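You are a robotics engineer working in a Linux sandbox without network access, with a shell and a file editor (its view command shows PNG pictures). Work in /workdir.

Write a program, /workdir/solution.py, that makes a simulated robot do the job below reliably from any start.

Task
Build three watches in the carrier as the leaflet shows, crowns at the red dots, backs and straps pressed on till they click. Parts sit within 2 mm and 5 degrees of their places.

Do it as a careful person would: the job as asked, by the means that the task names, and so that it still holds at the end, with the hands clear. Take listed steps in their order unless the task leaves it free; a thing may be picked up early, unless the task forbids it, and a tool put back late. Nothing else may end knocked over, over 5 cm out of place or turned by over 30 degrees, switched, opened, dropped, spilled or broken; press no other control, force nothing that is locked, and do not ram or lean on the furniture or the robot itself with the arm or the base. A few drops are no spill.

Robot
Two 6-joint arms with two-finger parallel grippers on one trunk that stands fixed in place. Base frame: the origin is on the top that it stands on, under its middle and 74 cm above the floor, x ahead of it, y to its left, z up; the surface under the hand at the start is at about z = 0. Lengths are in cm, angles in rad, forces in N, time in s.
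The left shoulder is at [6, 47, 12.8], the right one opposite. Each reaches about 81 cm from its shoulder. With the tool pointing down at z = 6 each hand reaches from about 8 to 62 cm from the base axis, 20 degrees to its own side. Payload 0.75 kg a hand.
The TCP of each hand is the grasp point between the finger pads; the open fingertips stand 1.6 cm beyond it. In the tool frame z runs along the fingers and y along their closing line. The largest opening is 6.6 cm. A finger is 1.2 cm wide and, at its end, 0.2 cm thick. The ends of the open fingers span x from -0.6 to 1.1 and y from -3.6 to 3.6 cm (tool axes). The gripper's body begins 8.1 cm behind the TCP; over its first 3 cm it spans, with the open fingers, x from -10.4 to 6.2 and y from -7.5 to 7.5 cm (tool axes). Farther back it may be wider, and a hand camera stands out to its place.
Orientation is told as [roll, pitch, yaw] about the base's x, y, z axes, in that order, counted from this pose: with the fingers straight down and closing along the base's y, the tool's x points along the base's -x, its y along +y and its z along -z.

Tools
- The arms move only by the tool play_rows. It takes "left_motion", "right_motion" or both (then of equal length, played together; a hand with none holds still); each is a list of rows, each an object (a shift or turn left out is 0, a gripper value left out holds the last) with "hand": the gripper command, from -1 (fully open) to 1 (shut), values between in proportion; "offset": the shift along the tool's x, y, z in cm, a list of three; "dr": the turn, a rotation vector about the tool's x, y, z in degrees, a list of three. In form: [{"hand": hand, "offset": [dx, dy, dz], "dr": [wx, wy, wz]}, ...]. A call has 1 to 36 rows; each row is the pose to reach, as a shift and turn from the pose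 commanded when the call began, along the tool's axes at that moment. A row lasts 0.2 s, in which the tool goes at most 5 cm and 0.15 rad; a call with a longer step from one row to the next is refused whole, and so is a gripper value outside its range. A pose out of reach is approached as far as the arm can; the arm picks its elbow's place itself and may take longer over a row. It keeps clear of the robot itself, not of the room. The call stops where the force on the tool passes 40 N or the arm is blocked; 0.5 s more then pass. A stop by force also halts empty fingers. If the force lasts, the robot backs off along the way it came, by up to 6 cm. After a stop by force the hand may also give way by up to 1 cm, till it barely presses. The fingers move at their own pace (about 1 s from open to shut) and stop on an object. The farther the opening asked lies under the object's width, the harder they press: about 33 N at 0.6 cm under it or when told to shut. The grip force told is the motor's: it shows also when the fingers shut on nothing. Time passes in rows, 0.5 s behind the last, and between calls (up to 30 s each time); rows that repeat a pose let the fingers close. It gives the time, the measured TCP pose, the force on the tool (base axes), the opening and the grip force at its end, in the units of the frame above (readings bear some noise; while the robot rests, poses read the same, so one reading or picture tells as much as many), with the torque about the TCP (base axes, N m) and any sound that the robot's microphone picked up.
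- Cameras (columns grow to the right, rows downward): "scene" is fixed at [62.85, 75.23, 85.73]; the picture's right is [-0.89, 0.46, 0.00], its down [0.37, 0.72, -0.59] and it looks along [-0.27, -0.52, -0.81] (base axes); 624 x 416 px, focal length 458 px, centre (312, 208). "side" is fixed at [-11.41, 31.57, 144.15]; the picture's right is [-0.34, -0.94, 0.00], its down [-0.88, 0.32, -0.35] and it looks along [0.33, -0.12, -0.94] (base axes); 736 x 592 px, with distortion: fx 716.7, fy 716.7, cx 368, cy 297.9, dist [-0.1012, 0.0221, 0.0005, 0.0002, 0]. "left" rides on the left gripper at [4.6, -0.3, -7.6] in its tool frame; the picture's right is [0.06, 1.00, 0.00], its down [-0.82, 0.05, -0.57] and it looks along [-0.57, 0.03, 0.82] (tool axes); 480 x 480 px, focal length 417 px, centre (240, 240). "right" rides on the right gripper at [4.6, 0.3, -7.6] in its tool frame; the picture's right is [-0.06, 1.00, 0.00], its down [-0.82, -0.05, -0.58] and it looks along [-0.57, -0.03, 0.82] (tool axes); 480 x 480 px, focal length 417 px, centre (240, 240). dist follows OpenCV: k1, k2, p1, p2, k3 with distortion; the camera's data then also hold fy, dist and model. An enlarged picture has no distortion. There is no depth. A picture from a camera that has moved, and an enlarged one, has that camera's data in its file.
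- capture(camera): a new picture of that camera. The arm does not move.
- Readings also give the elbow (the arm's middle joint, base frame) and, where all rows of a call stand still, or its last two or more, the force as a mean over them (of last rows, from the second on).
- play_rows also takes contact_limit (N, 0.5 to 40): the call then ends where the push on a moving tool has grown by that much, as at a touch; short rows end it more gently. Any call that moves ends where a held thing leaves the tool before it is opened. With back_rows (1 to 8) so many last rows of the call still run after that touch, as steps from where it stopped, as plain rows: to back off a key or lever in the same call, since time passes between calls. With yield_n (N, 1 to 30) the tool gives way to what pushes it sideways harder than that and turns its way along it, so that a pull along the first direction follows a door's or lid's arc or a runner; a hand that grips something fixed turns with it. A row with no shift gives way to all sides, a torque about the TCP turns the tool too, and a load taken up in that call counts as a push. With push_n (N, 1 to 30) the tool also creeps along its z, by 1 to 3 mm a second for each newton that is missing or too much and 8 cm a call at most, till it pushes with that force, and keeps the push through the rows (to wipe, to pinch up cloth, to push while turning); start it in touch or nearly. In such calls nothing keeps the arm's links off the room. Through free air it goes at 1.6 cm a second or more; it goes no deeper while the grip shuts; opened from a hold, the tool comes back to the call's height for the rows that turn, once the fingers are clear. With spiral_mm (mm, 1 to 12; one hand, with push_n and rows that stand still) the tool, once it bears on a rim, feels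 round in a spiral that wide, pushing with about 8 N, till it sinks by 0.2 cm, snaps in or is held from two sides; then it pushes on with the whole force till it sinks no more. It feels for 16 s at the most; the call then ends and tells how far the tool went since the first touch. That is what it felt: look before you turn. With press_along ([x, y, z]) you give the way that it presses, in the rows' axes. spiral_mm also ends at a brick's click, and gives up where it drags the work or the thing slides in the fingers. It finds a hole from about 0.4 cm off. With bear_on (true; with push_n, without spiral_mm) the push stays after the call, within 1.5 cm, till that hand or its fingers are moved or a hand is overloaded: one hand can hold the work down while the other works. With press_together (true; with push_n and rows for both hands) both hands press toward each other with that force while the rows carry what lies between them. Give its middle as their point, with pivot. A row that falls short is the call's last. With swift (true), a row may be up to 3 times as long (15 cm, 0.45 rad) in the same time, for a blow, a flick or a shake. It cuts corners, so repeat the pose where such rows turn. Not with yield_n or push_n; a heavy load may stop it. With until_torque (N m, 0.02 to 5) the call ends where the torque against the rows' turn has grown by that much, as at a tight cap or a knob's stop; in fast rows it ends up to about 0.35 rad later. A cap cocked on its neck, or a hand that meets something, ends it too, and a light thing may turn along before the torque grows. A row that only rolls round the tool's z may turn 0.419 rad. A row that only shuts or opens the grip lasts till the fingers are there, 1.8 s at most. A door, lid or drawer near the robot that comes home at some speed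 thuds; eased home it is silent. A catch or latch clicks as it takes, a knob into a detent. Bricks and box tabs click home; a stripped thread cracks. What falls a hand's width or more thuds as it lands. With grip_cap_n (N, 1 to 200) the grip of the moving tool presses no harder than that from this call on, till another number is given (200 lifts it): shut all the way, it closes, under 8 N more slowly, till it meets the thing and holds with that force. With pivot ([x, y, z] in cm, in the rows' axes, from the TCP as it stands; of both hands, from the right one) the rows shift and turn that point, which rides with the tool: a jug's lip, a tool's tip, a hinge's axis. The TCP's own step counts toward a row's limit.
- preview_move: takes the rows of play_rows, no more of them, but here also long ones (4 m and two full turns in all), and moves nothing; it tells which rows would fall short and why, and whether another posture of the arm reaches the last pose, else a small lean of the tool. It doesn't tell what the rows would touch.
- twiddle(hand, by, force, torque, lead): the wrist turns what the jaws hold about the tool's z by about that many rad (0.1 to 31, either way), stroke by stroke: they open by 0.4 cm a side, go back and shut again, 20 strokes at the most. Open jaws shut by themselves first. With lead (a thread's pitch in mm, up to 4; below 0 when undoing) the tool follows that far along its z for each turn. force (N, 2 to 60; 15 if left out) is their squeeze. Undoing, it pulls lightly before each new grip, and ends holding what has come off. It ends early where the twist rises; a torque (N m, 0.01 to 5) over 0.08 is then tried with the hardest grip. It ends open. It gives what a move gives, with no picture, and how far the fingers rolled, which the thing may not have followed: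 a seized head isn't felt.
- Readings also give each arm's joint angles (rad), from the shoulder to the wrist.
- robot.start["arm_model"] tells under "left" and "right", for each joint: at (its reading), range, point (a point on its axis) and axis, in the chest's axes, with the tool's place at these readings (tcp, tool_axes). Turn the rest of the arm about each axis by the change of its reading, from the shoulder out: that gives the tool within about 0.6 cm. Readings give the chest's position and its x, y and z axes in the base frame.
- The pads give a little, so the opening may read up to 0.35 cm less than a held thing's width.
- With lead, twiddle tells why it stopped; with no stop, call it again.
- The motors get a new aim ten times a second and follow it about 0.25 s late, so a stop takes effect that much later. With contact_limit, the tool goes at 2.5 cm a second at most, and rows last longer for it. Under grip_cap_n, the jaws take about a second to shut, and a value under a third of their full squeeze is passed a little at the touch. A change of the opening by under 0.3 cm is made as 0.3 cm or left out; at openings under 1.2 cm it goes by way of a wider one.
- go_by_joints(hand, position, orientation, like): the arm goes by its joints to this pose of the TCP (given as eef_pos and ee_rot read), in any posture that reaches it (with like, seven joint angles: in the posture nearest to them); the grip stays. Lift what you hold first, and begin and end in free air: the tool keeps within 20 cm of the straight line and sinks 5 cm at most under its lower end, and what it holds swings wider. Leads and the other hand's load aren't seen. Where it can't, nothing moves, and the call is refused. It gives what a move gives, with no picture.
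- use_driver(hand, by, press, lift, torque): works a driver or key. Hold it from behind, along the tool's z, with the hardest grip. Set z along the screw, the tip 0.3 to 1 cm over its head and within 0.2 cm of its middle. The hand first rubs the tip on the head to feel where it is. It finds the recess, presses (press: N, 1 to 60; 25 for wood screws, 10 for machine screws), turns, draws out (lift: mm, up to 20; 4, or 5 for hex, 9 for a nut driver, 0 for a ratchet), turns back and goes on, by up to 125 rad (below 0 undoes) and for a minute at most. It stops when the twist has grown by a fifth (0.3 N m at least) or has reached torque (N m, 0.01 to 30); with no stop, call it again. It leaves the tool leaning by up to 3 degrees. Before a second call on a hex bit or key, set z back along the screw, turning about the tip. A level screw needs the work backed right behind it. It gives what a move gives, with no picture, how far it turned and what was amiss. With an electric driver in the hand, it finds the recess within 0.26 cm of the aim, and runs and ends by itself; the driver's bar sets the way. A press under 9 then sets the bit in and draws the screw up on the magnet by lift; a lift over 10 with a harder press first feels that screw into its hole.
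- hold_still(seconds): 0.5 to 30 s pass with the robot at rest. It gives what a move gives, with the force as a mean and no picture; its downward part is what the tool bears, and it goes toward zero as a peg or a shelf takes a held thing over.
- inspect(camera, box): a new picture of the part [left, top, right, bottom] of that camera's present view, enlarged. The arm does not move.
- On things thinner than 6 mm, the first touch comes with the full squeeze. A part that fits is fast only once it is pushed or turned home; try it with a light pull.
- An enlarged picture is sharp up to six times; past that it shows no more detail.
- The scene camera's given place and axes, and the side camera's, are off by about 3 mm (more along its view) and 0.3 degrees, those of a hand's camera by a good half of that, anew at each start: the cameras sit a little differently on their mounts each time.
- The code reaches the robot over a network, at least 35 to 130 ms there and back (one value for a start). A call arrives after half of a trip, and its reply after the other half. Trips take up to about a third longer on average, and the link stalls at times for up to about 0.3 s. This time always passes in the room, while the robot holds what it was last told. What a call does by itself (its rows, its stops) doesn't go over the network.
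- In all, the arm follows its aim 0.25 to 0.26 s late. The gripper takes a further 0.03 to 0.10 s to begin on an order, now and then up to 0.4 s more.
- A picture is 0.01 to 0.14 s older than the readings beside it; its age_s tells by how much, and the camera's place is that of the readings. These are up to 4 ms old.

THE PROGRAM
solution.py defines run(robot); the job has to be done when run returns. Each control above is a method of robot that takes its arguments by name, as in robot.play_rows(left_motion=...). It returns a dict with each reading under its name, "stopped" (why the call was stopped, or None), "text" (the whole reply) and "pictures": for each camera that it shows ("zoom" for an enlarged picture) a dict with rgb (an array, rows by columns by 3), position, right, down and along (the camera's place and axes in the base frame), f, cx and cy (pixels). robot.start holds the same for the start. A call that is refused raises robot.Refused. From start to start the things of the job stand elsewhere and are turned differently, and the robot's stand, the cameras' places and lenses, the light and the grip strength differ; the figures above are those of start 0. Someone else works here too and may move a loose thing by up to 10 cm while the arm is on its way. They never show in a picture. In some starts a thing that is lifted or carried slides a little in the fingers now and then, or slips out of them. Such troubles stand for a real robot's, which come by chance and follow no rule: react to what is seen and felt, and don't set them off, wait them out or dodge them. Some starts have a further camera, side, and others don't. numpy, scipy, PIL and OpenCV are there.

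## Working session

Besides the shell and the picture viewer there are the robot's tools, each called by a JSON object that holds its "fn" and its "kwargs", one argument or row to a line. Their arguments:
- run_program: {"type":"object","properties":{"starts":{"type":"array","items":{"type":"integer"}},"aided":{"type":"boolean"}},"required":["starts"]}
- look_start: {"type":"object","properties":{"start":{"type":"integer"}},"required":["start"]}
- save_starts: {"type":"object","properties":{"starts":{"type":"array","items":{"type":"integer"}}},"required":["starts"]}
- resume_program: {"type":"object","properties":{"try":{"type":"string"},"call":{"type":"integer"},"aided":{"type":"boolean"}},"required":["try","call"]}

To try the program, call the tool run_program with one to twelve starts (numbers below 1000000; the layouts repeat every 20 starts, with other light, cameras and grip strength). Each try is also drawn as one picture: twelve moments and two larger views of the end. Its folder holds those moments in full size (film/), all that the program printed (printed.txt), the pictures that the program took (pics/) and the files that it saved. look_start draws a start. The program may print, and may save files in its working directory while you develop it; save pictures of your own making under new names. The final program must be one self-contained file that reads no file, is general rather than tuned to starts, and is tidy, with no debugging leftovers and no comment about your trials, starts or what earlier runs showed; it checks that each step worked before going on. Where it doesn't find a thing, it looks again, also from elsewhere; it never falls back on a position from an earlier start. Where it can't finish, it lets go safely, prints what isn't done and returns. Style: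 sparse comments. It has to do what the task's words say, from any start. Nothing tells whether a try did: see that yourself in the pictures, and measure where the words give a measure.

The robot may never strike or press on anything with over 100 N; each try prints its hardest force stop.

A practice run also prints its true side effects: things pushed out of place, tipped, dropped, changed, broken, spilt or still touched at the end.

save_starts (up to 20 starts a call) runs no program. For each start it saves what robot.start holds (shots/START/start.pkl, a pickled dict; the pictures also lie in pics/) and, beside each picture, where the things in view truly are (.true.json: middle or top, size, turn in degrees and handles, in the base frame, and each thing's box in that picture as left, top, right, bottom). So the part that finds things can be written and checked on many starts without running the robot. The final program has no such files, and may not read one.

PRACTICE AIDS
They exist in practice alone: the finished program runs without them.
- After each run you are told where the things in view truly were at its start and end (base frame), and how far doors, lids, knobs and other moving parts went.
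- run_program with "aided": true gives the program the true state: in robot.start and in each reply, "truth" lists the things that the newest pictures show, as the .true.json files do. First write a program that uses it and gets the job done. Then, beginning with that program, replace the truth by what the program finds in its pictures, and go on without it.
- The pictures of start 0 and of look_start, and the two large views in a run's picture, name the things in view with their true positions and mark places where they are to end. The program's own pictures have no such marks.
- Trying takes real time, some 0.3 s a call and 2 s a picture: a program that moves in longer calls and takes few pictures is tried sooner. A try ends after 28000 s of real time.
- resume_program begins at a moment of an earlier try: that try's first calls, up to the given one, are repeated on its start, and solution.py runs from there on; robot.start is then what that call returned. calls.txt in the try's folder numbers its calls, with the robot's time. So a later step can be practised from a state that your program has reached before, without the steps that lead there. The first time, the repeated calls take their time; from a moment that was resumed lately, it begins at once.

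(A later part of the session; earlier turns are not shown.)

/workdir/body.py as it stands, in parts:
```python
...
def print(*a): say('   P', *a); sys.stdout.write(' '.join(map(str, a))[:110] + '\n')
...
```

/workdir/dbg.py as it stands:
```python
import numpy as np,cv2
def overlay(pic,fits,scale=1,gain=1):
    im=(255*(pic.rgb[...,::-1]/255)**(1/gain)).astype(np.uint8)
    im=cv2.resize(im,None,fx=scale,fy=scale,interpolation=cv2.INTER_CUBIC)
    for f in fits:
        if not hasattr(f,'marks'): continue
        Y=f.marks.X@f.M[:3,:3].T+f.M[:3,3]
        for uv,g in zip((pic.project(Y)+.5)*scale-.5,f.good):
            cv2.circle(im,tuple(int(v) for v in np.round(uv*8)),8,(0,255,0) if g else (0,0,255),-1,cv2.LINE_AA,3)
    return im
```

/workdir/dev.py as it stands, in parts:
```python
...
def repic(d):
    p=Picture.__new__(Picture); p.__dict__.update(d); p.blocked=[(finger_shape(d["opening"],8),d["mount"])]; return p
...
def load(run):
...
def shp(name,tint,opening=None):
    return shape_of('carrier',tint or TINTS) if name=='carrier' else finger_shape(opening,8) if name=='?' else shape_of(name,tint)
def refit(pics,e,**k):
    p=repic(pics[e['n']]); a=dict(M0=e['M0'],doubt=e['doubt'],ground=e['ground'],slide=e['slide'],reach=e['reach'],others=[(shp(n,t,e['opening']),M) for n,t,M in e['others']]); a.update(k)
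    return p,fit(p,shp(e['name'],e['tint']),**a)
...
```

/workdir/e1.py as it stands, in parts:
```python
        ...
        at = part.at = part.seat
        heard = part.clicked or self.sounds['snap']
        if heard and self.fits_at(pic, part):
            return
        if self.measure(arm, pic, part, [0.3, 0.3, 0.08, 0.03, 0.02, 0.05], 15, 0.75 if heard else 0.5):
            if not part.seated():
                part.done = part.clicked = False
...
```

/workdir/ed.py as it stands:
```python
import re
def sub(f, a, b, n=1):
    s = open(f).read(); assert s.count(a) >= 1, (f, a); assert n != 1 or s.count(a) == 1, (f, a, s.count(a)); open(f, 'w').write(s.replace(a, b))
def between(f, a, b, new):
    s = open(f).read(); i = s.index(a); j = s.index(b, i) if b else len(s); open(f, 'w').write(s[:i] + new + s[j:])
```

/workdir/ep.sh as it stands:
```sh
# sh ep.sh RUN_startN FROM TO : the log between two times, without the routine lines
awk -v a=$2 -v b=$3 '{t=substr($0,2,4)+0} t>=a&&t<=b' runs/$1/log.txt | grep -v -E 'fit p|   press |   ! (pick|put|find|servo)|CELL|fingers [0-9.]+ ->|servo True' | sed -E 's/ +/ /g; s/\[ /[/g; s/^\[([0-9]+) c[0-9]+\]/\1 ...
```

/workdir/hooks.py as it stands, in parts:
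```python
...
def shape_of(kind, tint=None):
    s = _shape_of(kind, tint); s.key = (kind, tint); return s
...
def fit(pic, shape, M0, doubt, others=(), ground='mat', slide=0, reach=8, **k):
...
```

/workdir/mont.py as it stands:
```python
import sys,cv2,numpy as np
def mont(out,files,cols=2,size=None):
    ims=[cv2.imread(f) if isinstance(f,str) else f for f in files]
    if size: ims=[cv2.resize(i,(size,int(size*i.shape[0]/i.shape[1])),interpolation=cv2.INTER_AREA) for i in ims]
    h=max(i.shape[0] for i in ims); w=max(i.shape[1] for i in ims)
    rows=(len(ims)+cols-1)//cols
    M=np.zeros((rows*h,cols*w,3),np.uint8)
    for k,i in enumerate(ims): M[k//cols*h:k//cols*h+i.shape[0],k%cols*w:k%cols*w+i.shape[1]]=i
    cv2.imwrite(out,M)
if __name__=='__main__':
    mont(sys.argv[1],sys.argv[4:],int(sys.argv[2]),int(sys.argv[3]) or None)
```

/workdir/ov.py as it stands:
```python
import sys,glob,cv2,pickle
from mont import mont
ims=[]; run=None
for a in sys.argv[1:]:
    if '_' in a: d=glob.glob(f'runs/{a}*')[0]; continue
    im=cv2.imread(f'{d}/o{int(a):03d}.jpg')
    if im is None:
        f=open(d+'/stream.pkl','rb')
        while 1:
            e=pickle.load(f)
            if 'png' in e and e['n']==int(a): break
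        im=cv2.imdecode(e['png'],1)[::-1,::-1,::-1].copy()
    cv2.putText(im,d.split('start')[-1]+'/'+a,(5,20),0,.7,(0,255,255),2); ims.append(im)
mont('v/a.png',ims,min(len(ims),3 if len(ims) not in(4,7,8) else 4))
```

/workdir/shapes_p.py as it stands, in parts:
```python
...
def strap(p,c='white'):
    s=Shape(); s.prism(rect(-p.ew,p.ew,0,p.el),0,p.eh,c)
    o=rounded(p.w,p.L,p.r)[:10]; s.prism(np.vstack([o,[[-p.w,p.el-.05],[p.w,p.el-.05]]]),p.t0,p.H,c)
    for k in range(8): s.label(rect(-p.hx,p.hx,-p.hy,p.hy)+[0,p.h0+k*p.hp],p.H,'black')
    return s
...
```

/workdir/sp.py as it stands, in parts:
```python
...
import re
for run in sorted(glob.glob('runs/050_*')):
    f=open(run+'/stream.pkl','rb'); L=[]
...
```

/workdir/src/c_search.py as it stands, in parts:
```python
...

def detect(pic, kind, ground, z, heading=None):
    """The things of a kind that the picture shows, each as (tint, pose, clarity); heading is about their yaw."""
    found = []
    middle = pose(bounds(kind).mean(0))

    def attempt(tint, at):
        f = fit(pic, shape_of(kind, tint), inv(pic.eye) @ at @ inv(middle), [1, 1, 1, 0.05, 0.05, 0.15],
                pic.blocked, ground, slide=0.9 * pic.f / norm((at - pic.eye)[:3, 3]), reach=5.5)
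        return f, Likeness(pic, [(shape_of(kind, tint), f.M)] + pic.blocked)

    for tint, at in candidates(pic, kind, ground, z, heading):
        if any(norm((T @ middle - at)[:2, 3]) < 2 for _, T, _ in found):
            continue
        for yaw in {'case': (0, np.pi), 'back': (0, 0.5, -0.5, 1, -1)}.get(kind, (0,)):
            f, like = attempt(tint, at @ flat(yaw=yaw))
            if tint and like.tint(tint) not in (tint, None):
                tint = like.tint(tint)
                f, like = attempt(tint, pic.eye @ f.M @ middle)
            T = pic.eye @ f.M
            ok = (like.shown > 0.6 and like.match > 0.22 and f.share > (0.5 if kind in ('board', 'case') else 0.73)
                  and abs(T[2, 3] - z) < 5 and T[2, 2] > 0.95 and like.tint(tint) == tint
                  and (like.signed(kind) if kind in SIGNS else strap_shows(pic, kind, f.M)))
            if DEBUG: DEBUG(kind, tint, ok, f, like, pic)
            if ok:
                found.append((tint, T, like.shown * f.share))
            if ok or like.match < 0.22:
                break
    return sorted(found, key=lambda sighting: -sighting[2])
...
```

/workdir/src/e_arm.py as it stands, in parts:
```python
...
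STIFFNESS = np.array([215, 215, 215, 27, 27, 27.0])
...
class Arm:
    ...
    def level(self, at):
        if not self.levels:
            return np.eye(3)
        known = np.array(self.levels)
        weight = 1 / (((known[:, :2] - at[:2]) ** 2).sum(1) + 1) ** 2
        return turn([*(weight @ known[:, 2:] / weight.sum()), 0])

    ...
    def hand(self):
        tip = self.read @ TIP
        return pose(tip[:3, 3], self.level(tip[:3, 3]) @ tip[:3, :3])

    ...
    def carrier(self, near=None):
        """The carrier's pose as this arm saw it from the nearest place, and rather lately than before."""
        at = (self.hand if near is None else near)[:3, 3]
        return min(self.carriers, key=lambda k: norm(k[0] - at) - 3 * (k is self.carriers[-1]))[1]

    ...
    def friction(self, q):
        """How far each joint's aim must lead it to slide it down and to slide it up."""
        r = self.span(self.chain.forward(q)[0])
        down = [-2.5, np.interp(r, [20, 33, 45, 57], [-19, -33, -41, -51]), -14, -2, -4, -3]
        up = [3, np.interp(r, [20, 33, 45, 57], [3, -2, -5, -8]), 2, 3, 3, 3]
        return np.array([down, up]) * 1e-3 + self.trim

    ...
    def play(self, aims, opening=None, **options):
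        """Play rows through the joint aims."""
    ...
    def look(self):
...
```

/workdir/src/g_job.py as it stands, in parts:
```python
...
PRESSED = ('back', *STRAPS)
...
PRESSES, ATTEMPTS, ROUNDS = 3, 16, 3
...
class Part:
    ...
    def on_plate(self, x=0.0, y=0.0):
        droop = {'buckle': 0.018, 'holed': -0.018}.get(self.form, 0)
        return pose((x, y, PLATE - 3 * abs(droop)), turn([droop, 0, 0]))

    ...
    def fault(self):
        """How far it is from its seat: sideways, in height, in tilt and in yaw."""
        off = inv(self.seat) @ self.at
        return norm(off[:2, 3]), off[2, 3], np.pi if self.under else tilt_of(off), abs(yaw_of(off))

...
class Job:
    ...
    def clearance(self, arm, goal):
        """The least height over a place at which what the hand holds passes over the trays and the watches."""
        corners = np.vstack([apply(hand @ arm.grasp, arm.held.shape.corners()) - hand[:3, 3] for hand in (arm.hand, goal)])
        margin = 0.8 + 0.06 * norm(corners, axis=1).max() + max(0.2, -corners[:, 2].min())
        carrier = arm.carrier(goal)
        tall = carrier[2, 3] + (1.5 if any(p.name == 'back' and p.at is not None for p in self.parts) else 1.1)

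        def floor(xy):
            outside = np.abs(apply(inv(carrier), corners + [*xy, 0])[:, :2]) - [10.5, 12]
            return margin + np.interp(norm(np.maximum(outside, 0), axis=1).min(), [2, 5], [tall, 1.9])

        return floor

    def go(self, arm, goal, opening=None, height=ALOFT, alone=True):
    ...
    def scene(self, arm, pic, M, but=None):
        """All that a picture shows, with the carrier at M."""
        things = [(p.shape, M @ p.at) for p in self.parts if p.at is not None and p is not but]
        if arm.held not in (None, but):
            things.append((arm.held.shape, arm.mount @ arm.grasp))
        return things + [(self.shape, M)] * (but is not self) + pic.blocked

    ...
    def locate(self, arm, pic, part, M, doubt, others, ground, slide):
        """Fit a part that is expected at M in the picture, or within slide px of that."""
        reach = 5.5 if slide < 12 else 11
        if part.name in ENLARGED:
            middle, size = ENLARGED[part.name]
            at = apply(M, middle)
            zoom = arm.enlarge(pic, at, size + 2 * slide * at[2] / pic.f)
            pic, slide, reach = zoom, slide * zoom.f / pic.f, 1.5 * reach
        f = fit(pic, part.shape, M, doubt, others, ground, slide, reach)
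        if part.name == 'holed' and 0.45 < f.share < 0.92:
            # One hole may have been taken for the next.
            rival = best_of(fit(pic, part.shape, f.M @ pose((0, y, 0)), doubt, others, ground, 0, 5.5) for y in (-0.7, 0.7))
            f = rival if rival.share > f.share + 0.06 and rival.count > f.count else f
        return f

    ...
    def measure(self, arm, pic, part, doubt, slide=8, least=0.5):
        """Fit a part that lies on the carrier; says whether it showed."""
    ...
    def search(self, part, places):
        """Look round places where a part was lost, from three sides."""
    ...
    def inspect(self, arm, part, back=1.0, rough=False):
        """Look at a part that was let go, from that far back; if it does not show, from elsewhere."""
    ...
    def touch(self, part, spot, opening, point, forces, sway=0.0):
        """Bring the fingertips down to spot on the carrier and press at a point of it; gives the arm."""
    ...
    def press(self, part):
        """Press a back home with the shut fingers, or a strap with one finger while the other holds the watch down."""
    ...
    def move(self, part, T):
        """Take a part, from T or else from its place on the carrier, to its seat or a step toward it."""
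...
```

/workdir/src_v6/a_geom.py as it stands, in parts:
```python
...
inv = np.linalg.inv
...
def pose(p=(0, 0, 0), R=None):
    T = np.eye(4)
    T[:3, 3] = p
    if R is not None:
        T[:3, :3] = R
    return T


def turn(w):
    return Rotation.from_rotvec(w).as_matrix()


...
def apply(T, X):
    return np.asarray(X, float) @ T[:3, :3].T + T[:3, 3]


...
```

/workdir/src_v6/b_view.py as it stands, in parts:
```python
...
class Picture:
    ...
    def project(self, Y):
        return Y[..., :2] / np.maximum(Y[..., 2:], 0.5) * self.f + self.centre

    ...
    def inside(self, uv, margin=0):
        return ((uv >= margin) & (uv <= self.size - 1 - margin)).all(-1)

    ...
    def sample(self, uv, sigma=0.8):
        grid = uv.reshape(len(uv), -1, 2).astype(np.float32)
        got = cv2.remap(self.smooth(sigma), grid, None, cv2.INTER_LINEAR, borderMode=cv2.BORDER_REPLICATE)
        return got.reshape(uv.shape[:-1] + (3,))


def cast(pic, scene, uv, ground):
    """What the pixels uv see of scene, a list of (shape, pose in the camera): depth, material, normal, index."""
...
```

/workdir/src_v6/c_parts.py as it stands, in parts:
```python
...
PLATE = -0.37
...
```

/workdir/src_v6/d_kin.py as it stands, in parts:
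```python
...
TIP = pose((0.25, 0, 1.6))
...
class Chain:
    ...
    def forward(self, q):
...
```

```bash
cd /workdir; grep -h -B4 ALONG runs/050_start10[0-9]/log.txt | grep -E "fit p[0-9]+ (holed|buckle)|ALONG" | awk '/fit/{s=s" "$(NF>0?0:0)} /fit/{match($0,/share [0-9.]+ n [0-9]+/); f=f" "substr($0,RSTART+6,RLENGTH-6)} /ALONG/{sub(/case.*/,""); sub(/.*ALONG/,""); print $0 "|" f; f=""}' | sed -E 's/ +/ /g' | awk '{k=$2" "$3; if (c[k]++<7) print}' | sort -k2,3 | cut -c1-110
```

```text
 p262 buckle black [-0.02 0.08 -0.03] [1.1 0. 0.6] | 0.85 n 116
 p270 buckle black [ 0.01 0.08 -0.04] [1.5 0.1 0.5] | 0.95 n 127
 p310 buckle black [ 0. 0.06 -0.03] [1.3 0. 0.8] | 0.91 n 120
 p343 buckle black [-0. 0.04 -0.04] [ 1.5 -0.2 -0.3] | 0.99 n 132
 p411 buckle black [ 0.02 0.07 -0.05] [1.8 0.1 0.9] | 0.87 n 109
 p449 buckle black [ 0.01 0.08 -0.04] [1.6 0.1 1. ] | 0.85 n 107
 p469 buckle black [ 0. 0.08 -0.05] [1.7 0.1 1.1] | 0.87 n 109
 p227 buckle pink [ 0.03 -0. -0.08] [ 1.9 0.5 -0.6] | 0.99 n 130
 p252 buckle pink [-0.01 0. -0.06] [ 1.2 -0.3 -0.3] | 0.98 n 130
 p295 buckle pink [-0.01 0.03 -0.04] [ 0.8 -0.2 0.6] | 0.98 n 130
 p344 buckle pink [-0. 0.03 -0.07] [ 1.6 -0.4 -1.6] | 1.00 n 130
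 p412 buckle pink [-0.04 0.12 0.01] [-0.3 -0.2 0.7] | 0.97 n 125
 p450 buckle pink [ 0. 0.04 -0.06] [1.7 0.4 1.5] | 0.97 n 122
 p470 buckle pink [-0.01 0.02 -0.06] [1.7 0.4 1.6] | 0.93 n 107
 p282 buckle white [-0. 0.02 -0.06] [ 1.5 -0.4 -0.9] | 1.00 n 127
 p332 buckle white [-0.01 0.01 -0.03] [ 0.7 -0.2 0.5] | 1.00 n 138
 p342 buckle white [-0. 0.03 -0.06] [ 1.4 -0.3 -0.9] | 1.00 n 124
 p410 buckle white [ 0. 0.03 -0.06] [1.4 0.4 1.2] | 0.99 n 122
 p417 buckle white [-0. 0.06 -0.05] [ 1.1 -0.3 -1.7] | 1.00 n 135
 p448 buckle white [ 0.01 0.05 -0.05] [1. 0.3 1. ] | 1.00 n 124
 p468 buckle white [ 0.01 0.06 -0.06] [1.4 0.3 1.1] | 1.00 n 127
 p320 holed black [-0.02 -0. 0.01] [-0. 0.2 -0.3] | 0.83 n 169 0.78 n 153 0.77 n 157
 p340 holed black [-0.01 -0.01 0. ] [ 0.1 0.2 -0.3] | 0.89 n 181 0.83 n 164 0.83 n 169
 p387 holed black [ 0.07 -0.19 0.02] [ 0. -0.3 0.9] | 0.99 n 201
 p393 holed black [0. 0.02 0.01] [ 0.2 -0.1 -0.1] | 0.99 n 200
 p409 holed black [0. 0.02 0.01] [ 0.3 -0.1 -0.2] | 0.98 n 198
 p447 holed black [-0.01 0. 0.01] [ 0.2 -0. -0.2] | 0.94 n 190
 p466 holed black [-0.01 0. 0.01] [ 0.1 -0.2 -0.2] | 0.98 n 197
 p283 holed pink lost | 0.07 n 13
 p301 holed pink [ 0.01 0.03 -0.02] [ 0. -0.3 1.4] | 1.00 n 201
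 p308 holed pink [0.01 0.02 0.01] [-0.1 -0. -1. ] | 0.92 n 163 0.87 n 157 0.91 n 160
 p329 holed pink [-0.03 0.03 0.01] [-0.3 0. -1.3] | 0.99 n 197
 p341 holed pink [ 0.01 0.03 -0.03] [-0.1 -0.3 1.4] | 0.98 n 194
 p464 holed pink [-0. 0.02 -0.01] [-0. -0.2 -0.6] | 0.97 n 180
 p467 holed pink [ 0. 0.08 -0.05] [-0.5 0.6 -0.8] | 1.00 n 203
 p338 holed white [ 0.01 0.06 -0.05] [-0.1 0.5 -1.1] | 1.00 n 207
 p339 holed white [-0. 0.05 -0.05] [-0. 0.5 -1. ] | 1.00 n 205
 p407 holed white [-0.01 0.02 -0.02] [ 0.1 -0.1 -0.4] | 1.00 n 202
 p408 holed white [-0.01 0.02 -0.02] [ 0.1 -0.2 -0.5] | 0.99 n 200
 p446 holed white [-0. 0.07 -0.02] [ 0.1 0.2 -0.3] | 1.00 n 205
 p463 holed white [ 0. 0.03 -0.01] [-0.3 -0.2 0.1] | 1.00 n 211
 p465 holed white [-0.01 0.03 -0.03] [-0.1 -0.2 -0.5] | 1.00 n 203
```

```bash
cd /workdir; grep -B5 "ALONG.*holed pink" runs/050_start104/log.txt | grep -E "holed" | sed -E 's/ +/ /g' | sed -n 1,8p | cut -c1-130
python - <<'E'
s=open('/workdir/e1.py').read()
s=s.replace('''        heard = part.clicked or self.sounds['snap']
        if heard and self.fits_at(pic, part):
            return
        if self.measure(arm, pic, part, [0.3, 0.3, 0.08, 0.03, 0.02, 0.05], 15, 0.75 if heard else 0.5):
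''','''        heard, doubt = part.clicked or self.sounds['snap'], [0.3, 0.3, 0.08, 0.03, 0.02, 0.05]
        if self.measure(arm, pic, part, doubt, 0, 0.8) or self.measure(arm, pic, part, doubt, 15, 0.8 if heard else 0.5):
''')
s+='''
between(G,'    def touch(self','        turns = ',\'\'\'    def touch(self, part, spot, opening, point, forces, **manner):
        """Bring the fingertips down to spot on the carrier and press at a point of it; gives the arm."""
\'\'\')
sub(G,"arm.press(apply(inv(hand) @ spot, point), forces, sway)","arm.press(apply(inv(hand) @ spot, point), forces, **manner)")
sub(G,"""        self.inspect(self.touch(part, spot, 0, (0, 0, 0), forces, 3.0), part)""","""        drag = self.carrier[:3, :3] @ (part.seat - part.at)[:3, 3] * [1, 1, 0] * (part.fault()[0] > 0.2)
        self.inspect(self.touch(part, spot, 0, (0, 0, 0), forces, sway=3.0, drag=drag), part)""")
sub(G,"(0, -1.97 * end, 0.6 + 2.3 * roll)","(0, -1.9 * end, 0.6 + 2.3 * roll)")
sub(G,"self.touch(part, spot, 4.4, (0, 1.8 * end, 0), forces)","self.touch(part, spot, 4.57, (0, 1.73 * end, 0), forces, pinch=True)")
between(A,'    def press(self','    def look(self',\'\'\'    def press(self, point, forces, sway=0.0, drag=(0, 0, 0), pinch=False):
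        """Press straight down at a point of the hand, with each force in turn until it clicks. Under the first force
        the wrist may drag the point aside and add a sideways push that goes round, or the fingers may close a little."""
        T, J = self.chain.forward(self.q)
        J = self.level(self.hand[:3, 3]) @ (J[:3] + np.cross(J[3:].T, T[:3, :3] @ apply(TIP, point)).T)
        give, loose = 0.01 * J / STIFFNESS, np.array([1, 0, 0, 1, 1, 0])
        band = self.friction(self.q)
        rest = self.q + band.mean(0)
        slide = rest + [0, np.ptp(band[:, 1]) / 2, 0, 0, 0, 0]
        shift = np.linalg.pinv(J[:2] * loose) @ drag[:2]
        angles = np.arange(16 if sway else 0) * np.pi / 4
        circle = sway * np.c_[np.cos(angles), np.sin(angles)] @ give[:2] * loose
        circle += np.minimum(angles / np.pi, 1)[:, None] * shift
        last = 0
        for force in forces:
            ramp = [slide - give[2] * f for f in (*np.arange(last, force, 3), force)]
            if last:
                self.play([*ramp, ramp[-1], ramp[-1]], self.opening - 0.32 if pinch and last == forces[0] else None)
            else:
                self.play([*ramp, *(ramp[-1] + circle), ramp[-1] + shift, ramp[-1] + shift])
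                rest, slide = rest + shift, slide + shift
            last = force
            if self.sounds['snap'] or self.sent is None or self.reply[self.side + '_contact_force'][2] > 36:
                break
        if self.sent is not None:
            self.play([rest - give[2] * last * s for s in (0.75, 0.5, 0.25, 0, 0)])

\'\'\')
sub(G,"""        else:
            self.move(part, T)
""","""        else:
            # A case cannot be set back under a loose strap.
            loose = [p for p in part.watch[4:] if part.name == 'case' and p.at is not None and not p.clicked and p.fault()[0] < 2]
            for p in loose:
                self.move(p, None, True)
            self.move(part, T, part.name in PRESSED and part.touches >= PRESSES)
""")
sub(G,"""    def move(self, part, T):
        \\"\\"\\"Take a part, from T or else from its place on the carrier, to its seat or a step toward it.\\"\\"\\"
""","""    def move(self, part, T, aside):
        \\"\\"\\"Take a part, from T or else from its place on the carrier, to its seat or a step toward it.
        What is laid aside will be looked at anew, and so will what was under it.\\"\\"\\"
""")
sub(G,"""        # What will not click is laid aside, to be looked at anew with what is under it.
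        aside = part.name in PRESSED and part.touches >= PRESSES
""","")
'''
open('/workdir/e1.py','w').write(s)
E
cp -r src src_v7; python e1.py; grep -n "def caught" -A5 src/g_job.py
```

```text
[1524 c1124] fit p401 holed share 1.00 n 203 err 0.39 moved [ 0.01 0.09 -0.09] [-0.5 0.5 0.9]
[1524 c1124] ALONG p401 holed pink [ 0.01 0.09 -0.09] [-0.5 0.5 0.9] case [ 0.03 -0.04 0. ] [ 0. -0. -1.2] True
[1708 c1232] fit p433 holed share 0.87 n 176 err 0.49 moved [-0.02 0.11 -0.01] [-0.1 0.3 0.7]
[1708 c1232] fit p433 holed share 0.93 n 185 err 0.42 moved [-0.02 -0.01 0.02] [ 0.1 -0.1 -0. ]
[1708 c1232] fit p433 holed share 0.96 n 189 err 0.47 moved [-0.01 -0.01 0.02] [-0. -0. -0.]
[1708 c1232] ALONG p433 holed pink [-0.05 0.8 0. ] [-0.1 0.3 0.7] case [ 0.04 -0.07 0. ] [ 0. -0. -1.1] True
[1795 c1284] fit p448 holed share 1.00 n 203 err 0.40 moved [ 0. 0.1 -0.09] [-0.5 0.6 0.9]
[1795 c1284] ALONG p448 holed pink [ 0. 0.1 -0.09] [-0.5 0.6 0.9] case [ 0.07 -0.06 0. ] [ 0. -0. -1.] True
143:    def caught(self):
144-        """Whether it hangs on the rim of its seat."""
145-        side, height, tilt, yaw = self.fault()
146-        return side < (0.3 if self.base else 0.6) and height < self.kind.entry + 0.1 and tilt < 0.3 and yaw < 0.15
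147-
148-
```

```bash
cd /workdir; cat > t22.py <<'E'
from dev import *
pics,L=load('050_start104'); es=[e for e in L if e['n']==433 and e['name']=='holed']; ims=[]
for e in es:
    p,f=refit(pics,e); print(f.share,f.count); ims.append(cv2.resize(overlay(p,[f],3,1.0)[::-1,::-1],(640,640),interpolation=cv2.INTER_AREA))
mont('v/a.png',ims,3)
E
python t22.py
```

```text
0.8694232861806311 176
0.9283919597989951 185
0.9593908629441624 189
```

View /workdir/v/a.png

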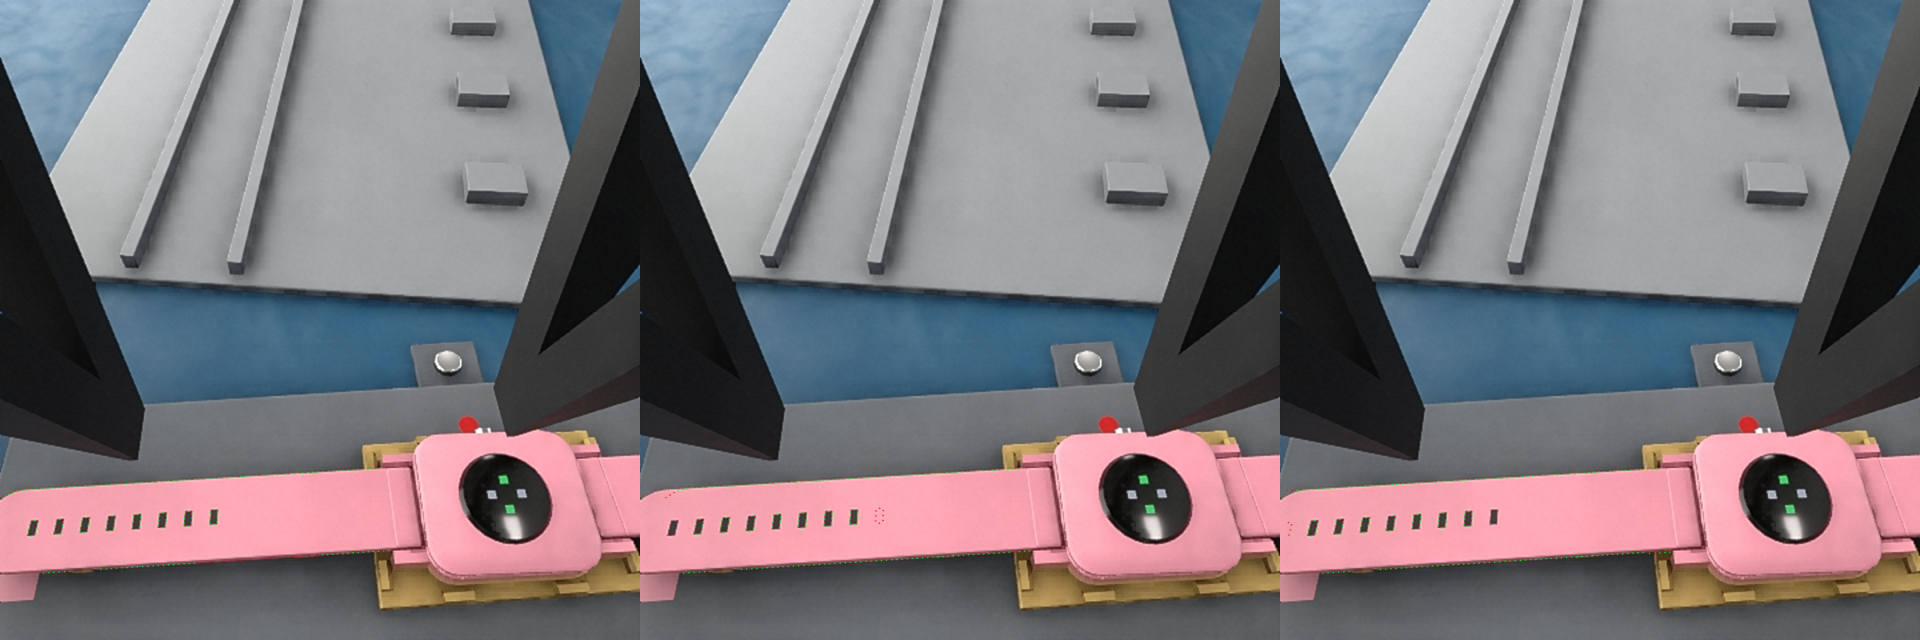

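```bash
cd /workdir; cat > e2.py <<'E'
from ed import *
G='src/g_job.py'; S='src/c_search.py'
sub(S,'def detect(pic','''def miscount(pic, scene):
    """By how much the holed strap scene[0] is to be shifted, where one hole was taken for the next."""
    uv = pic.project(apply(scene[0][1], np.array([[(x, y, 0.6) for x in (-0.55, 0, 0.55)] for y in 4.875 + 0.7 * np.arange(10)])))
    seen = (pic.inside(uv, 3) & (cast(pic, scene, uv.reshape(-1, 2), 'mat')[3] == 0).reshape(10, 3)).all(1)
    left, middle, right = pic.sample(uv).mean(-1).T
    holes = np.abs(middle - (left + right) / 2)
    usual = np.median(holes[2:8][seen[2:8]]) if seen[2:8].any() else 0
    votes = np.clip(holes / usual - 0.4, -0.4, 0.4) * seen if usual > 10 else np.zeros(10)
    return 0.7 * (np.argmax([votes[:8].sum(), votes[1:9].sum() + 0.15, votes[2:].sum()]) - 1)


def detect(pic''')
between(G,"        if part.name == 'holed' and 0.45 < f.share < 0.92:","        return f\n","""        slip = miscount(pic, [(part.shape, f.M)] + others) if part.form == 'holed' else 0
        if slip:
            f = fit(pic, part.shape, f.M @ pose((0, slip, 0)), doubt, others, ground, 0, 5.5)
""")
E
python e2.py; grep -n "def inside" -A4 src/*.py; cat > t23.py <<'E'
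from dev import *
st=Counter(); odd=[]
for run in sorted(glob.glob('runs/050_*'))+sorted(glob.glob('runs/047_*')):
    pics,L=load(run[5:]); by={}
    for e in L:
        if e['name']=='holed' and e['share']>.45 and e['n'] in pics: by.setdefault(e['n'],e)
    for n,e in by.items():
        p=repic(pics[n]); o=[(shp(a,t,e['opening']),M) for a,t,M in e['others']]; s=shape_of('holed',e['tint'])
        r=tuple(int(round(miscount(p,[(s,e['M']@pose((0,y,0)))]+o)/.7)) for y in (-.7,0,.7)); st[e['tint'],r]+=1
        if r[1]: odd.append((run[5:],n,e['tint'],r,round(e['share'],2)))
for k in sorted(st): print(k,st[k])
print(odd)
E
OMP_NUM_THREADS=1 python t23.py
```

```text
src/b_view.py:33:    def inside(self, uv, margin=0):
src/b_view.py-34-        return ((uv >= margin) & (uv <= self.size - 1 - margin)).all(-1)
src/b_view.py-35-
src/b_view.py-36-    @lru_cache(8)
src/b_view.py-37-    def smooth(self, sigma):
('black', (0, 0, -1)) 10
('black', (0, 0, 0)) 38
('black', (0, 0, 1)) 2
('black', (1, 0, -1)) 128
('black', (1, 0, 0)) 7
('pink', (-1, 0, 0)) 1
('pink', (0, -1, -1)) 6
('pink', (0, 0, 0)) 17
('pink', (1, 0, -1)) 218
('pink', (1, 0, 0)) 4
('pink', (1, 1, 0)) 1
('white', (1, 0, -1)) 115
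('white', (1, 0, 1)) 1
[('050_start104', 437, 'pink', (0, -1, -1), np.float64(0.85)), ('050_start104', 492, 'pink', (0, -1, -1), np.float64(0.86)), ('050_start104', 530, 'pink', (0, -1, -1), np.float64(0.85)), ('050_start104', 531, 'pink', (0, -1, -1), np.float64(0.6)), ('050_start104', 568, 'pink', (0, -1, -1), np.float64(0.86)), ('050_start104', 606, 'pink', (0, -1, -1), np.float64(0.74)), ('050_start104', 614, 'pink', (1, 1, 0), np.float64(0.89))]
```

```bash
cd /workdir; for r in 102 106; do grep -B14 -m1 "back of the black watch is not where it was put" runs/050_start$r/log.txt | grep -v "fingers\|carrier" | sed -E 's/ +/ /g' | cut -c1-120; done; grep -B9 -m1 "cell of the black watch is not where it was put" runs/050_start107/log.txt | sed -E 's/ +/ /g' | cut -c1-120
```

```text
[ 892 c531] fit p220 back share 0.95 n 158 err 0.29 moved [-0. -0. 0.01] [-0.2 0.1 0. ]
[ 892 c531] servo True p220 [0.2 0. 0.05] [ 0.1 0.4 -0.2] r 49
[ 896 c535] fit p221 case share 0.00 n 0 err 9.00 moved [0. 0. 0.] [-0. 0. 0.]
[ 896 c535] fit p221 case share 0.00 n 0 err 9.00 moved [0. 0. 0.] [-0. 0. 0.]
[ 896 c535] fit p221 back share 0.97 n 178 err 0.25 moved [-0.01 0.01 -0.11] [-0.1 0.1 0.1]
[ 896 c535] seen p221 back [11.98 -6.32 -1.3 ] [-0.5 0.2 -0.1] away
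[ 896 c535] fit p221 back share 0.97 n 178 err 0.76 moved [-0. 0.01 -0. ] [-0. -0. 0.8]
[ 896 c535] put [ 4. -6.5]
[ 909 c538] fit p222 back share 0.07 n 12 err 0.73 moved [-0.11 -0.33 0. ] [-0. 0. -0.]
[ 909 c538] ! pick the back of the black watch is not where it was put
[ 769 c515] servo True p208 [-0.07 -0.1 0.09] [-0.1 0.1 -0.3] r 47
[ 771 c517] fit p209 back share 0.97 n 152 err 0.46 moved [ 0. 0. -0.] [0.1 0.2 0. ]
[ 771 c517] servo True p209 [-0.08 -0.12 -0.08] [-0.3 -0.5 -0.4] r 47
[ 776 c521] fit p210 case share 1.00 n 40 err 0.46 moved [-0.01 0.01 0. ] [0. 0. 0.1]
[ 776 c521] fit p210 back share 0.95 n 175 err 0.35 moved [-0. -0.01 -0.11] [-0.5 0.3 0.2]
[ 776 c521] seen p210 back [12.08 -9.49 -1.3 ] [ 0. -0. -0.2] away
[ 776 c521] fit p210 back share 0.94 n 174 err 0.67 moved [-0.01 -0.01 -0. ] [-0. -0. -0.1]
[ 776 c521] put [ 4. -9.4]
[ 786 c524] fit p211 back share 0.06 n 12 err 0.42 moved [0.02 0.13 0. ] [-0. -0. 0.1]
[ 786 c524] ! pick the back of the black watch is not where it was put
[ 421 c283] fit p109 carrier share 0.92 n 240 err 0.44 moved [-0.02 -0.01 0.02] [-0.1 -0.1 -0.1]
[ 421 c283] fit p109 carrier share 0.92 n 239 err 0.44 moved [ 0. 0. -0.] [ 0. -0. 0.]
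[ 421 c284] fit p110 cell share 0.81 n 229 err 0.52 moved [-0.02 0.03 -0.01] [-0.3 0. 0.1]
[ 425 c285] fingers 2.60 -> 2.5 0.1 [24.99 17.39 5.11 0.78]
[ 428 c288] fit p111 carrier share 0.89 n 174 err 0.46 moved [-0.02 -0.01 0.04] [ 0. -0. 0.1]
[ 428 c289] fit p112 cell share 0.82 n 222 err 0.51 moved [0. 0.01 0.01] [ 0. 0. -0.]
[ 428 c289] servo True p112 [ 0.11 -0.02 -0.05] [-0.1 0.1 0.2] r 35
[ 430 c291] fit p113 carrier share 0.91 n 169 err 0.43 moved [ 0.01 0. -0.02] [ 0. -0. 0.]
[ 430 c292] fit p114 cell share 0.28 n 86 err 0.80 moved [ 0.11 -0.1 -0. ] [-0. -0. 1.5]
[ 430 c292] ! servo the cell of the black watch is not where it was put
```

```bash
cd /workdir; python - <<'E'
import glob,re,collections,numpy as np
d=collections.defaultdict(list)
for f in glob.glob('runs/050_*/log.txt')+glob.glob('runs/047_*/log.txt'):
    ls=open(f).read().split('\n')
    for i,l in enumerate(ls):
        if 'away' in l and ' seen ' in l and ' put [' in ls[i+2]:
            m=re.search(r'fit p\d+ (\w+) share (\S+) .*moved \[(.*?)\] \[(.*?)\]',ls[i-1])
            if m: d[m[1]].append([float(x) for x in (m[3]+' '+m[4]).split()])
for k,v in d.items(): print(k,len(v),np.round(np.median(v,0),2),np.round(np.std(v,0),2))
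E
python ov.py 050_start102 221 222 050_start106 210 211 050_start107 109 112 113 114
```

```text
board 10 [ 0.02 -0.01  0.1   0.45  0.1   0.  ] [0.03 0.01 0.02 0.35 0.2  0.16]
cell 13 [ 0.03  0.01 -0.01 -0.6  -0.4  -0.1 ] [0.03 0.02 0.07 0.69 0.87 0.3 ]
back 8 [ 0.02 -0.03 -0.1   0.   -0.1  -0.05] [0.04 0.03 0.04 0.32 0.47 0.19]
buckle 15 [-0.01 -0.04 -0.01 -0.4  -0.1   0.  ] [0.07 0.1  0.09 0.65 0.29 0.41]
case 8 [ 0.02 -0.01  0.02  0.15  0.    0.1 ] [0.03 0.02 0.05 0.18 0.36 0.08]
holed 3 [-0.05 -0.11  0.19 -0.7  -0.3  -0.2 ] [0.04 0.05 0.08 0.42 0.25 0.12]
watch 4 [-0.02 -0.17  0.02 -1.1   0.4  -0.3 ] [0.08 0.16 0.05 0.59 0.26 0.2 ]
```

View /workdir/v/a.png

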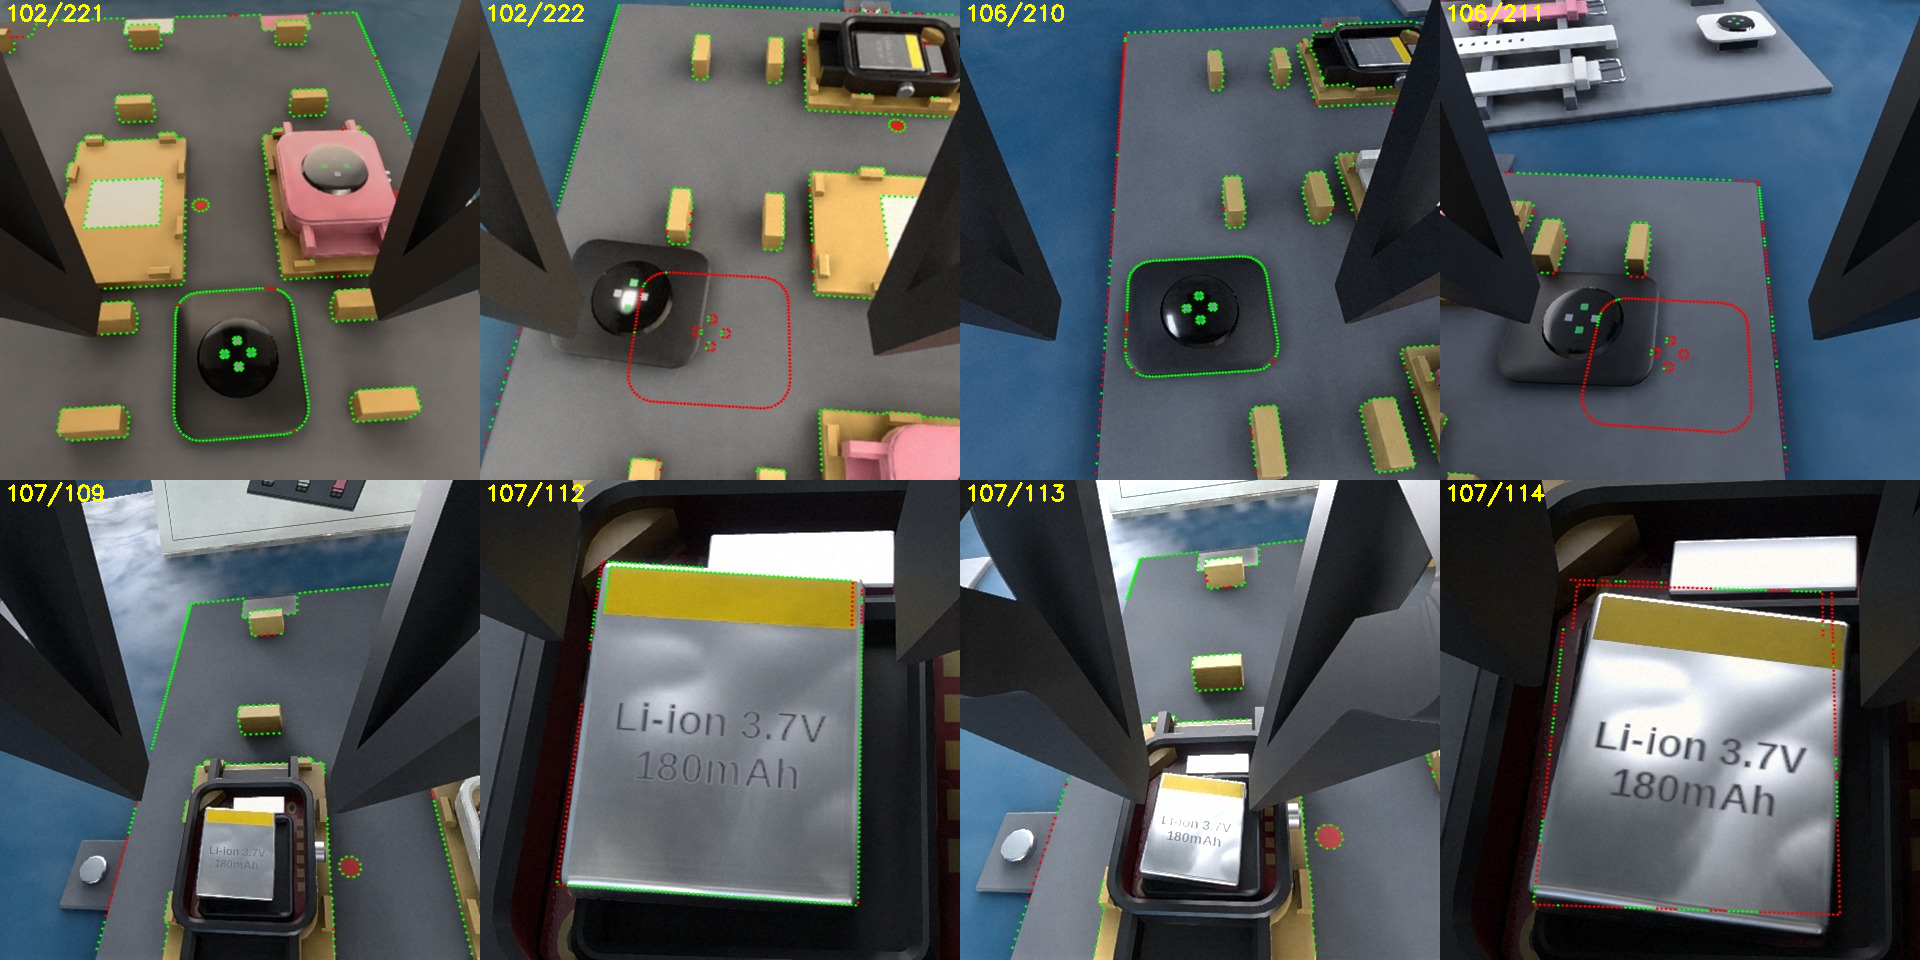

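```bash
cd /workdir; python - <<'E'
from ed import *
sub('src/g_job.py',"return pose((x, y, PLATE - 3 * abs(droop)), turn([droop, 0, 0]))","""rise = {'board': 0.1, 'back': -0.1}.get(self.form, -3 * abs(droop))
        return pose((x, y, PLATE + rise), turn([droop, 0, 0]))""")
E
W=120 sh ep.sh 050_start102 1215 1420 | head -32; python ov.py 050_start102 279 280 281 282 283 284 287 288
```

```text
1244 ALONG p283 holed pink lost case [0.02 -0.02 0. ] [0. -0. -1.] True
1244 pressed holed strap pink False
1250 strays p284 holed known [43.9 -7.9] 1.60 [40.63 -15.9 1.85 -158.58] t6; 0.96 [39.72 -13.15 1.79 20.09] t5
1258 strays p285 holed [40.6 -15.9] 1.79 [40.26 -16.65 0.62 -157.91] t11; 1.55 [40.5 -17.31 0.56 -157.52] t4
1258 strays p286 holed [40.6 -15.9] 1.79 [40.32 -16.96 0.36 -158.22] t3; 1.52 [39.81 -15.64 0.5 -158.28] t4
1258 pair p286 holed 1.56 [40.27 -16.71 0.58 -157.9 ] t5
1258 pair p286 holed 1.55 [40.26 -16.71 0.55 -157.9 ] t2
1258 pair p286 holed 1.56 [40.27 -16.71 0.57 -157.89] t5
1258 pair p286 holed 1.49 [39.98 -16.01 0.61 -157.94] t5
1258 pair p286 holed 1.49 [39.98 -16.01 0.61 -157.94] t6
1258 EXAMINED p286 holed [40.27 -16.71 0.58 -157.9 ] t5
1265 SIDE p288 holed under
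1265 FOUND holed strap pink [38.03 -11.2 0.66 -157.9 ] p288
1279 picked holed strap pink right heading 90 lean 28 opening 2.12 9.4 [0.03 0. 0.07] [-0. 0.1 -0. ]
1297 TURNED holed strap pink p292
1297 TRUTH holed black [35.9, -45.7, 1.3] y-86.0 t0; white [34.8, -27.3, 1.3] y-86.0 t0; pink [43.1, -3.9, 1.2] y88.0 t1
1300 strays p293 holed known [43.2 -3.1] 1.77 [44.15 -3.57 0.88 89.27] t3; 1.69 [45.48 -3.59 0.97 92.36] t11; 1.67 [43.8
1313 strays p294 holed known [44.1 -3.6] 1.49 [43.56 -4.99 1.67 84.64] t11
1313 strays p295 holed known [44.1 -3.6] 1.78 [43.25 -3.96 0.67 90.68] t2
1313 pair p295 holed 1.10 [43.43 -4.44 1.07 86.72] t16
1313 pair p295 holed 1.37 [43.26 -3.88 0.56 89.82] t3
1313 EXAMINED p295 holed [43.26 -3.88 0.56 89.82] t3
1319 SIDE p297 holed
1319 FOUND holed strap pink [4.18 14.09 -0.35 177.33] p297
1337 picked holed strap pink right heading 90 lean 12 opening 2.14 9.3 [0.09 -0. -0.01] [-0. -0.2 0. ]
1356 seen p305 holed [0. -0.05 0.22] [-1.3 0. -0.8] True
1356 put seat
1372 EVENT ['heard: snap']
1378 ALONG p308 holed pink [0.01 0.02 0.01] [-0.1 -0. -1. ] case [0.04 0.01 -0. ] [0. -0. -0.1] True
1378 pressed holed strap pink True
1378 INSTALL holed strap pink True real 1542 MB 196
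1387 FOUND holed strap black [30.01 -47.1 1.46 -83.84] p309
```

View /workdir/v/a.png

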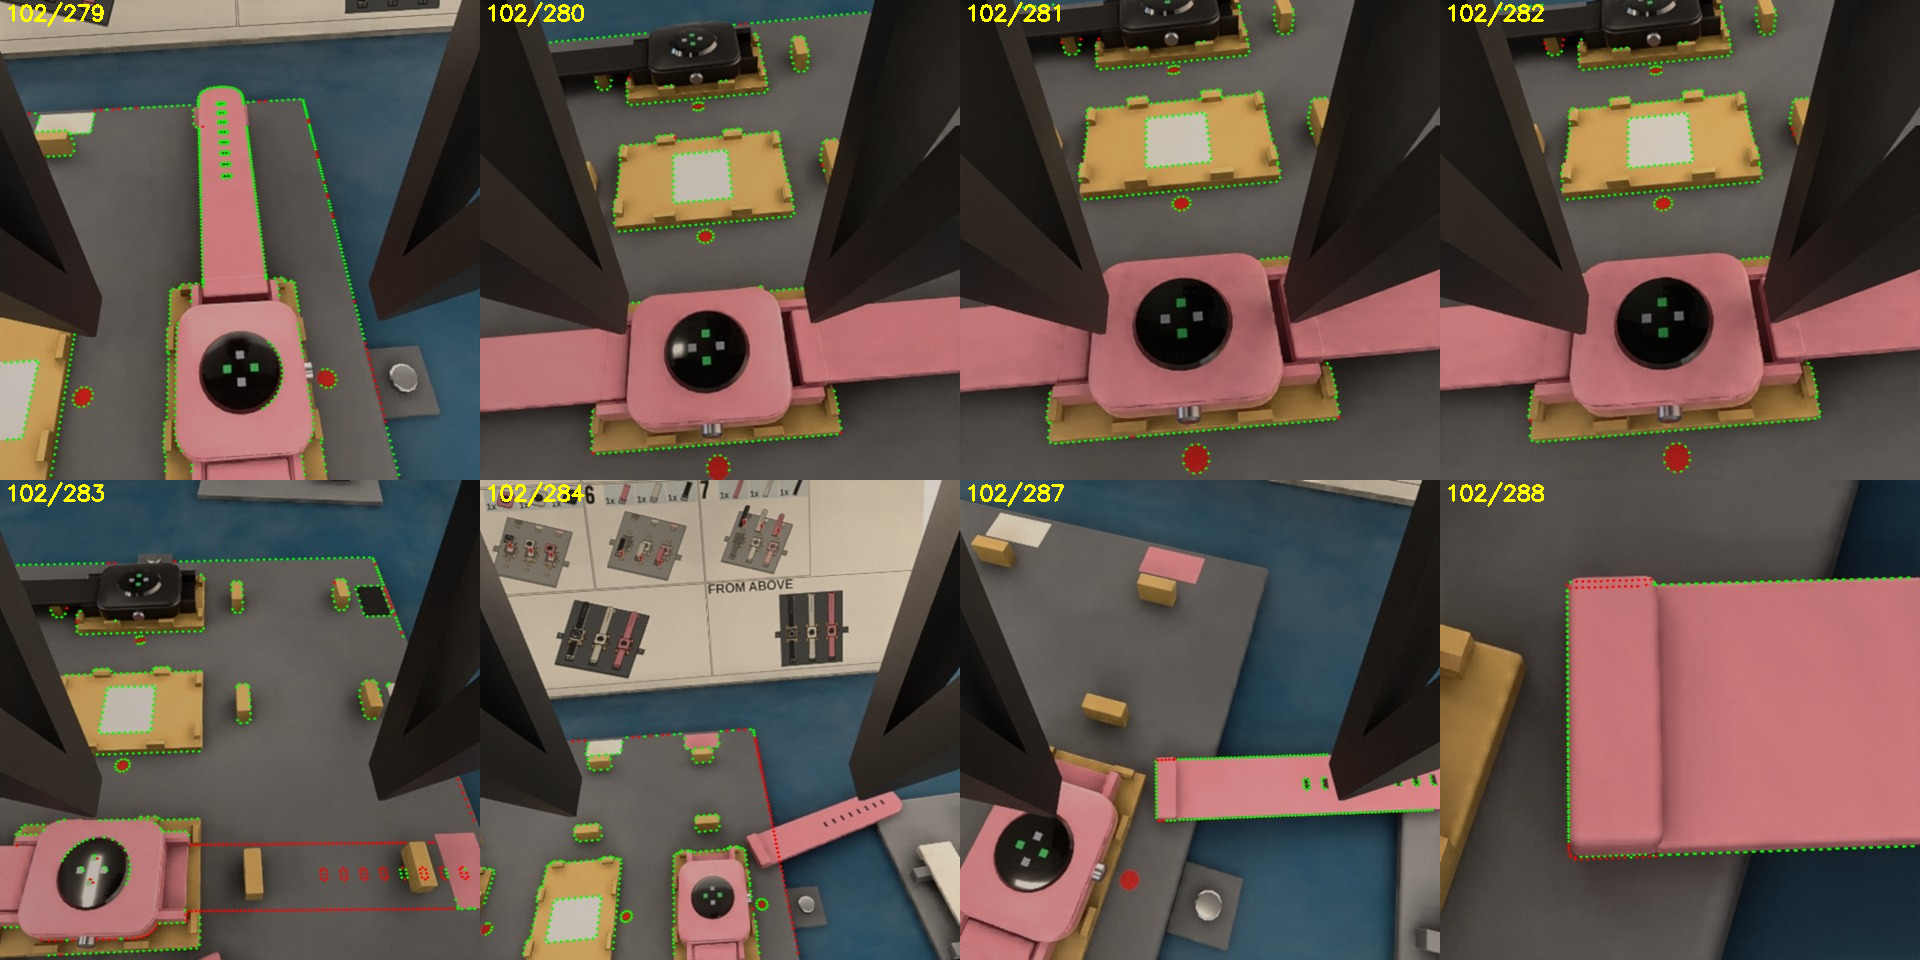

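```bash
cd /workdir; export OMP_NUM_THREADS=1; timeout 560 python ye.py holed,buckle,back,case; for k in holed buckle back case; do python ys.py $k; done
```

```text
holed 446 144.0470404624939
buckle 371 257.36992502212524
back 206 307.7269868850708
case 212 470.5274107456207
Counter({'hit': 543, 'false': 49, 'miss': 46})
Counter({'hit': 366, 'miss': 70, 'false': 50})
Counter({'hit': 265, 'miss': 26, 'false': 20})
Counter({'hit': 219, 'false': 30, 'miss': 2})
```

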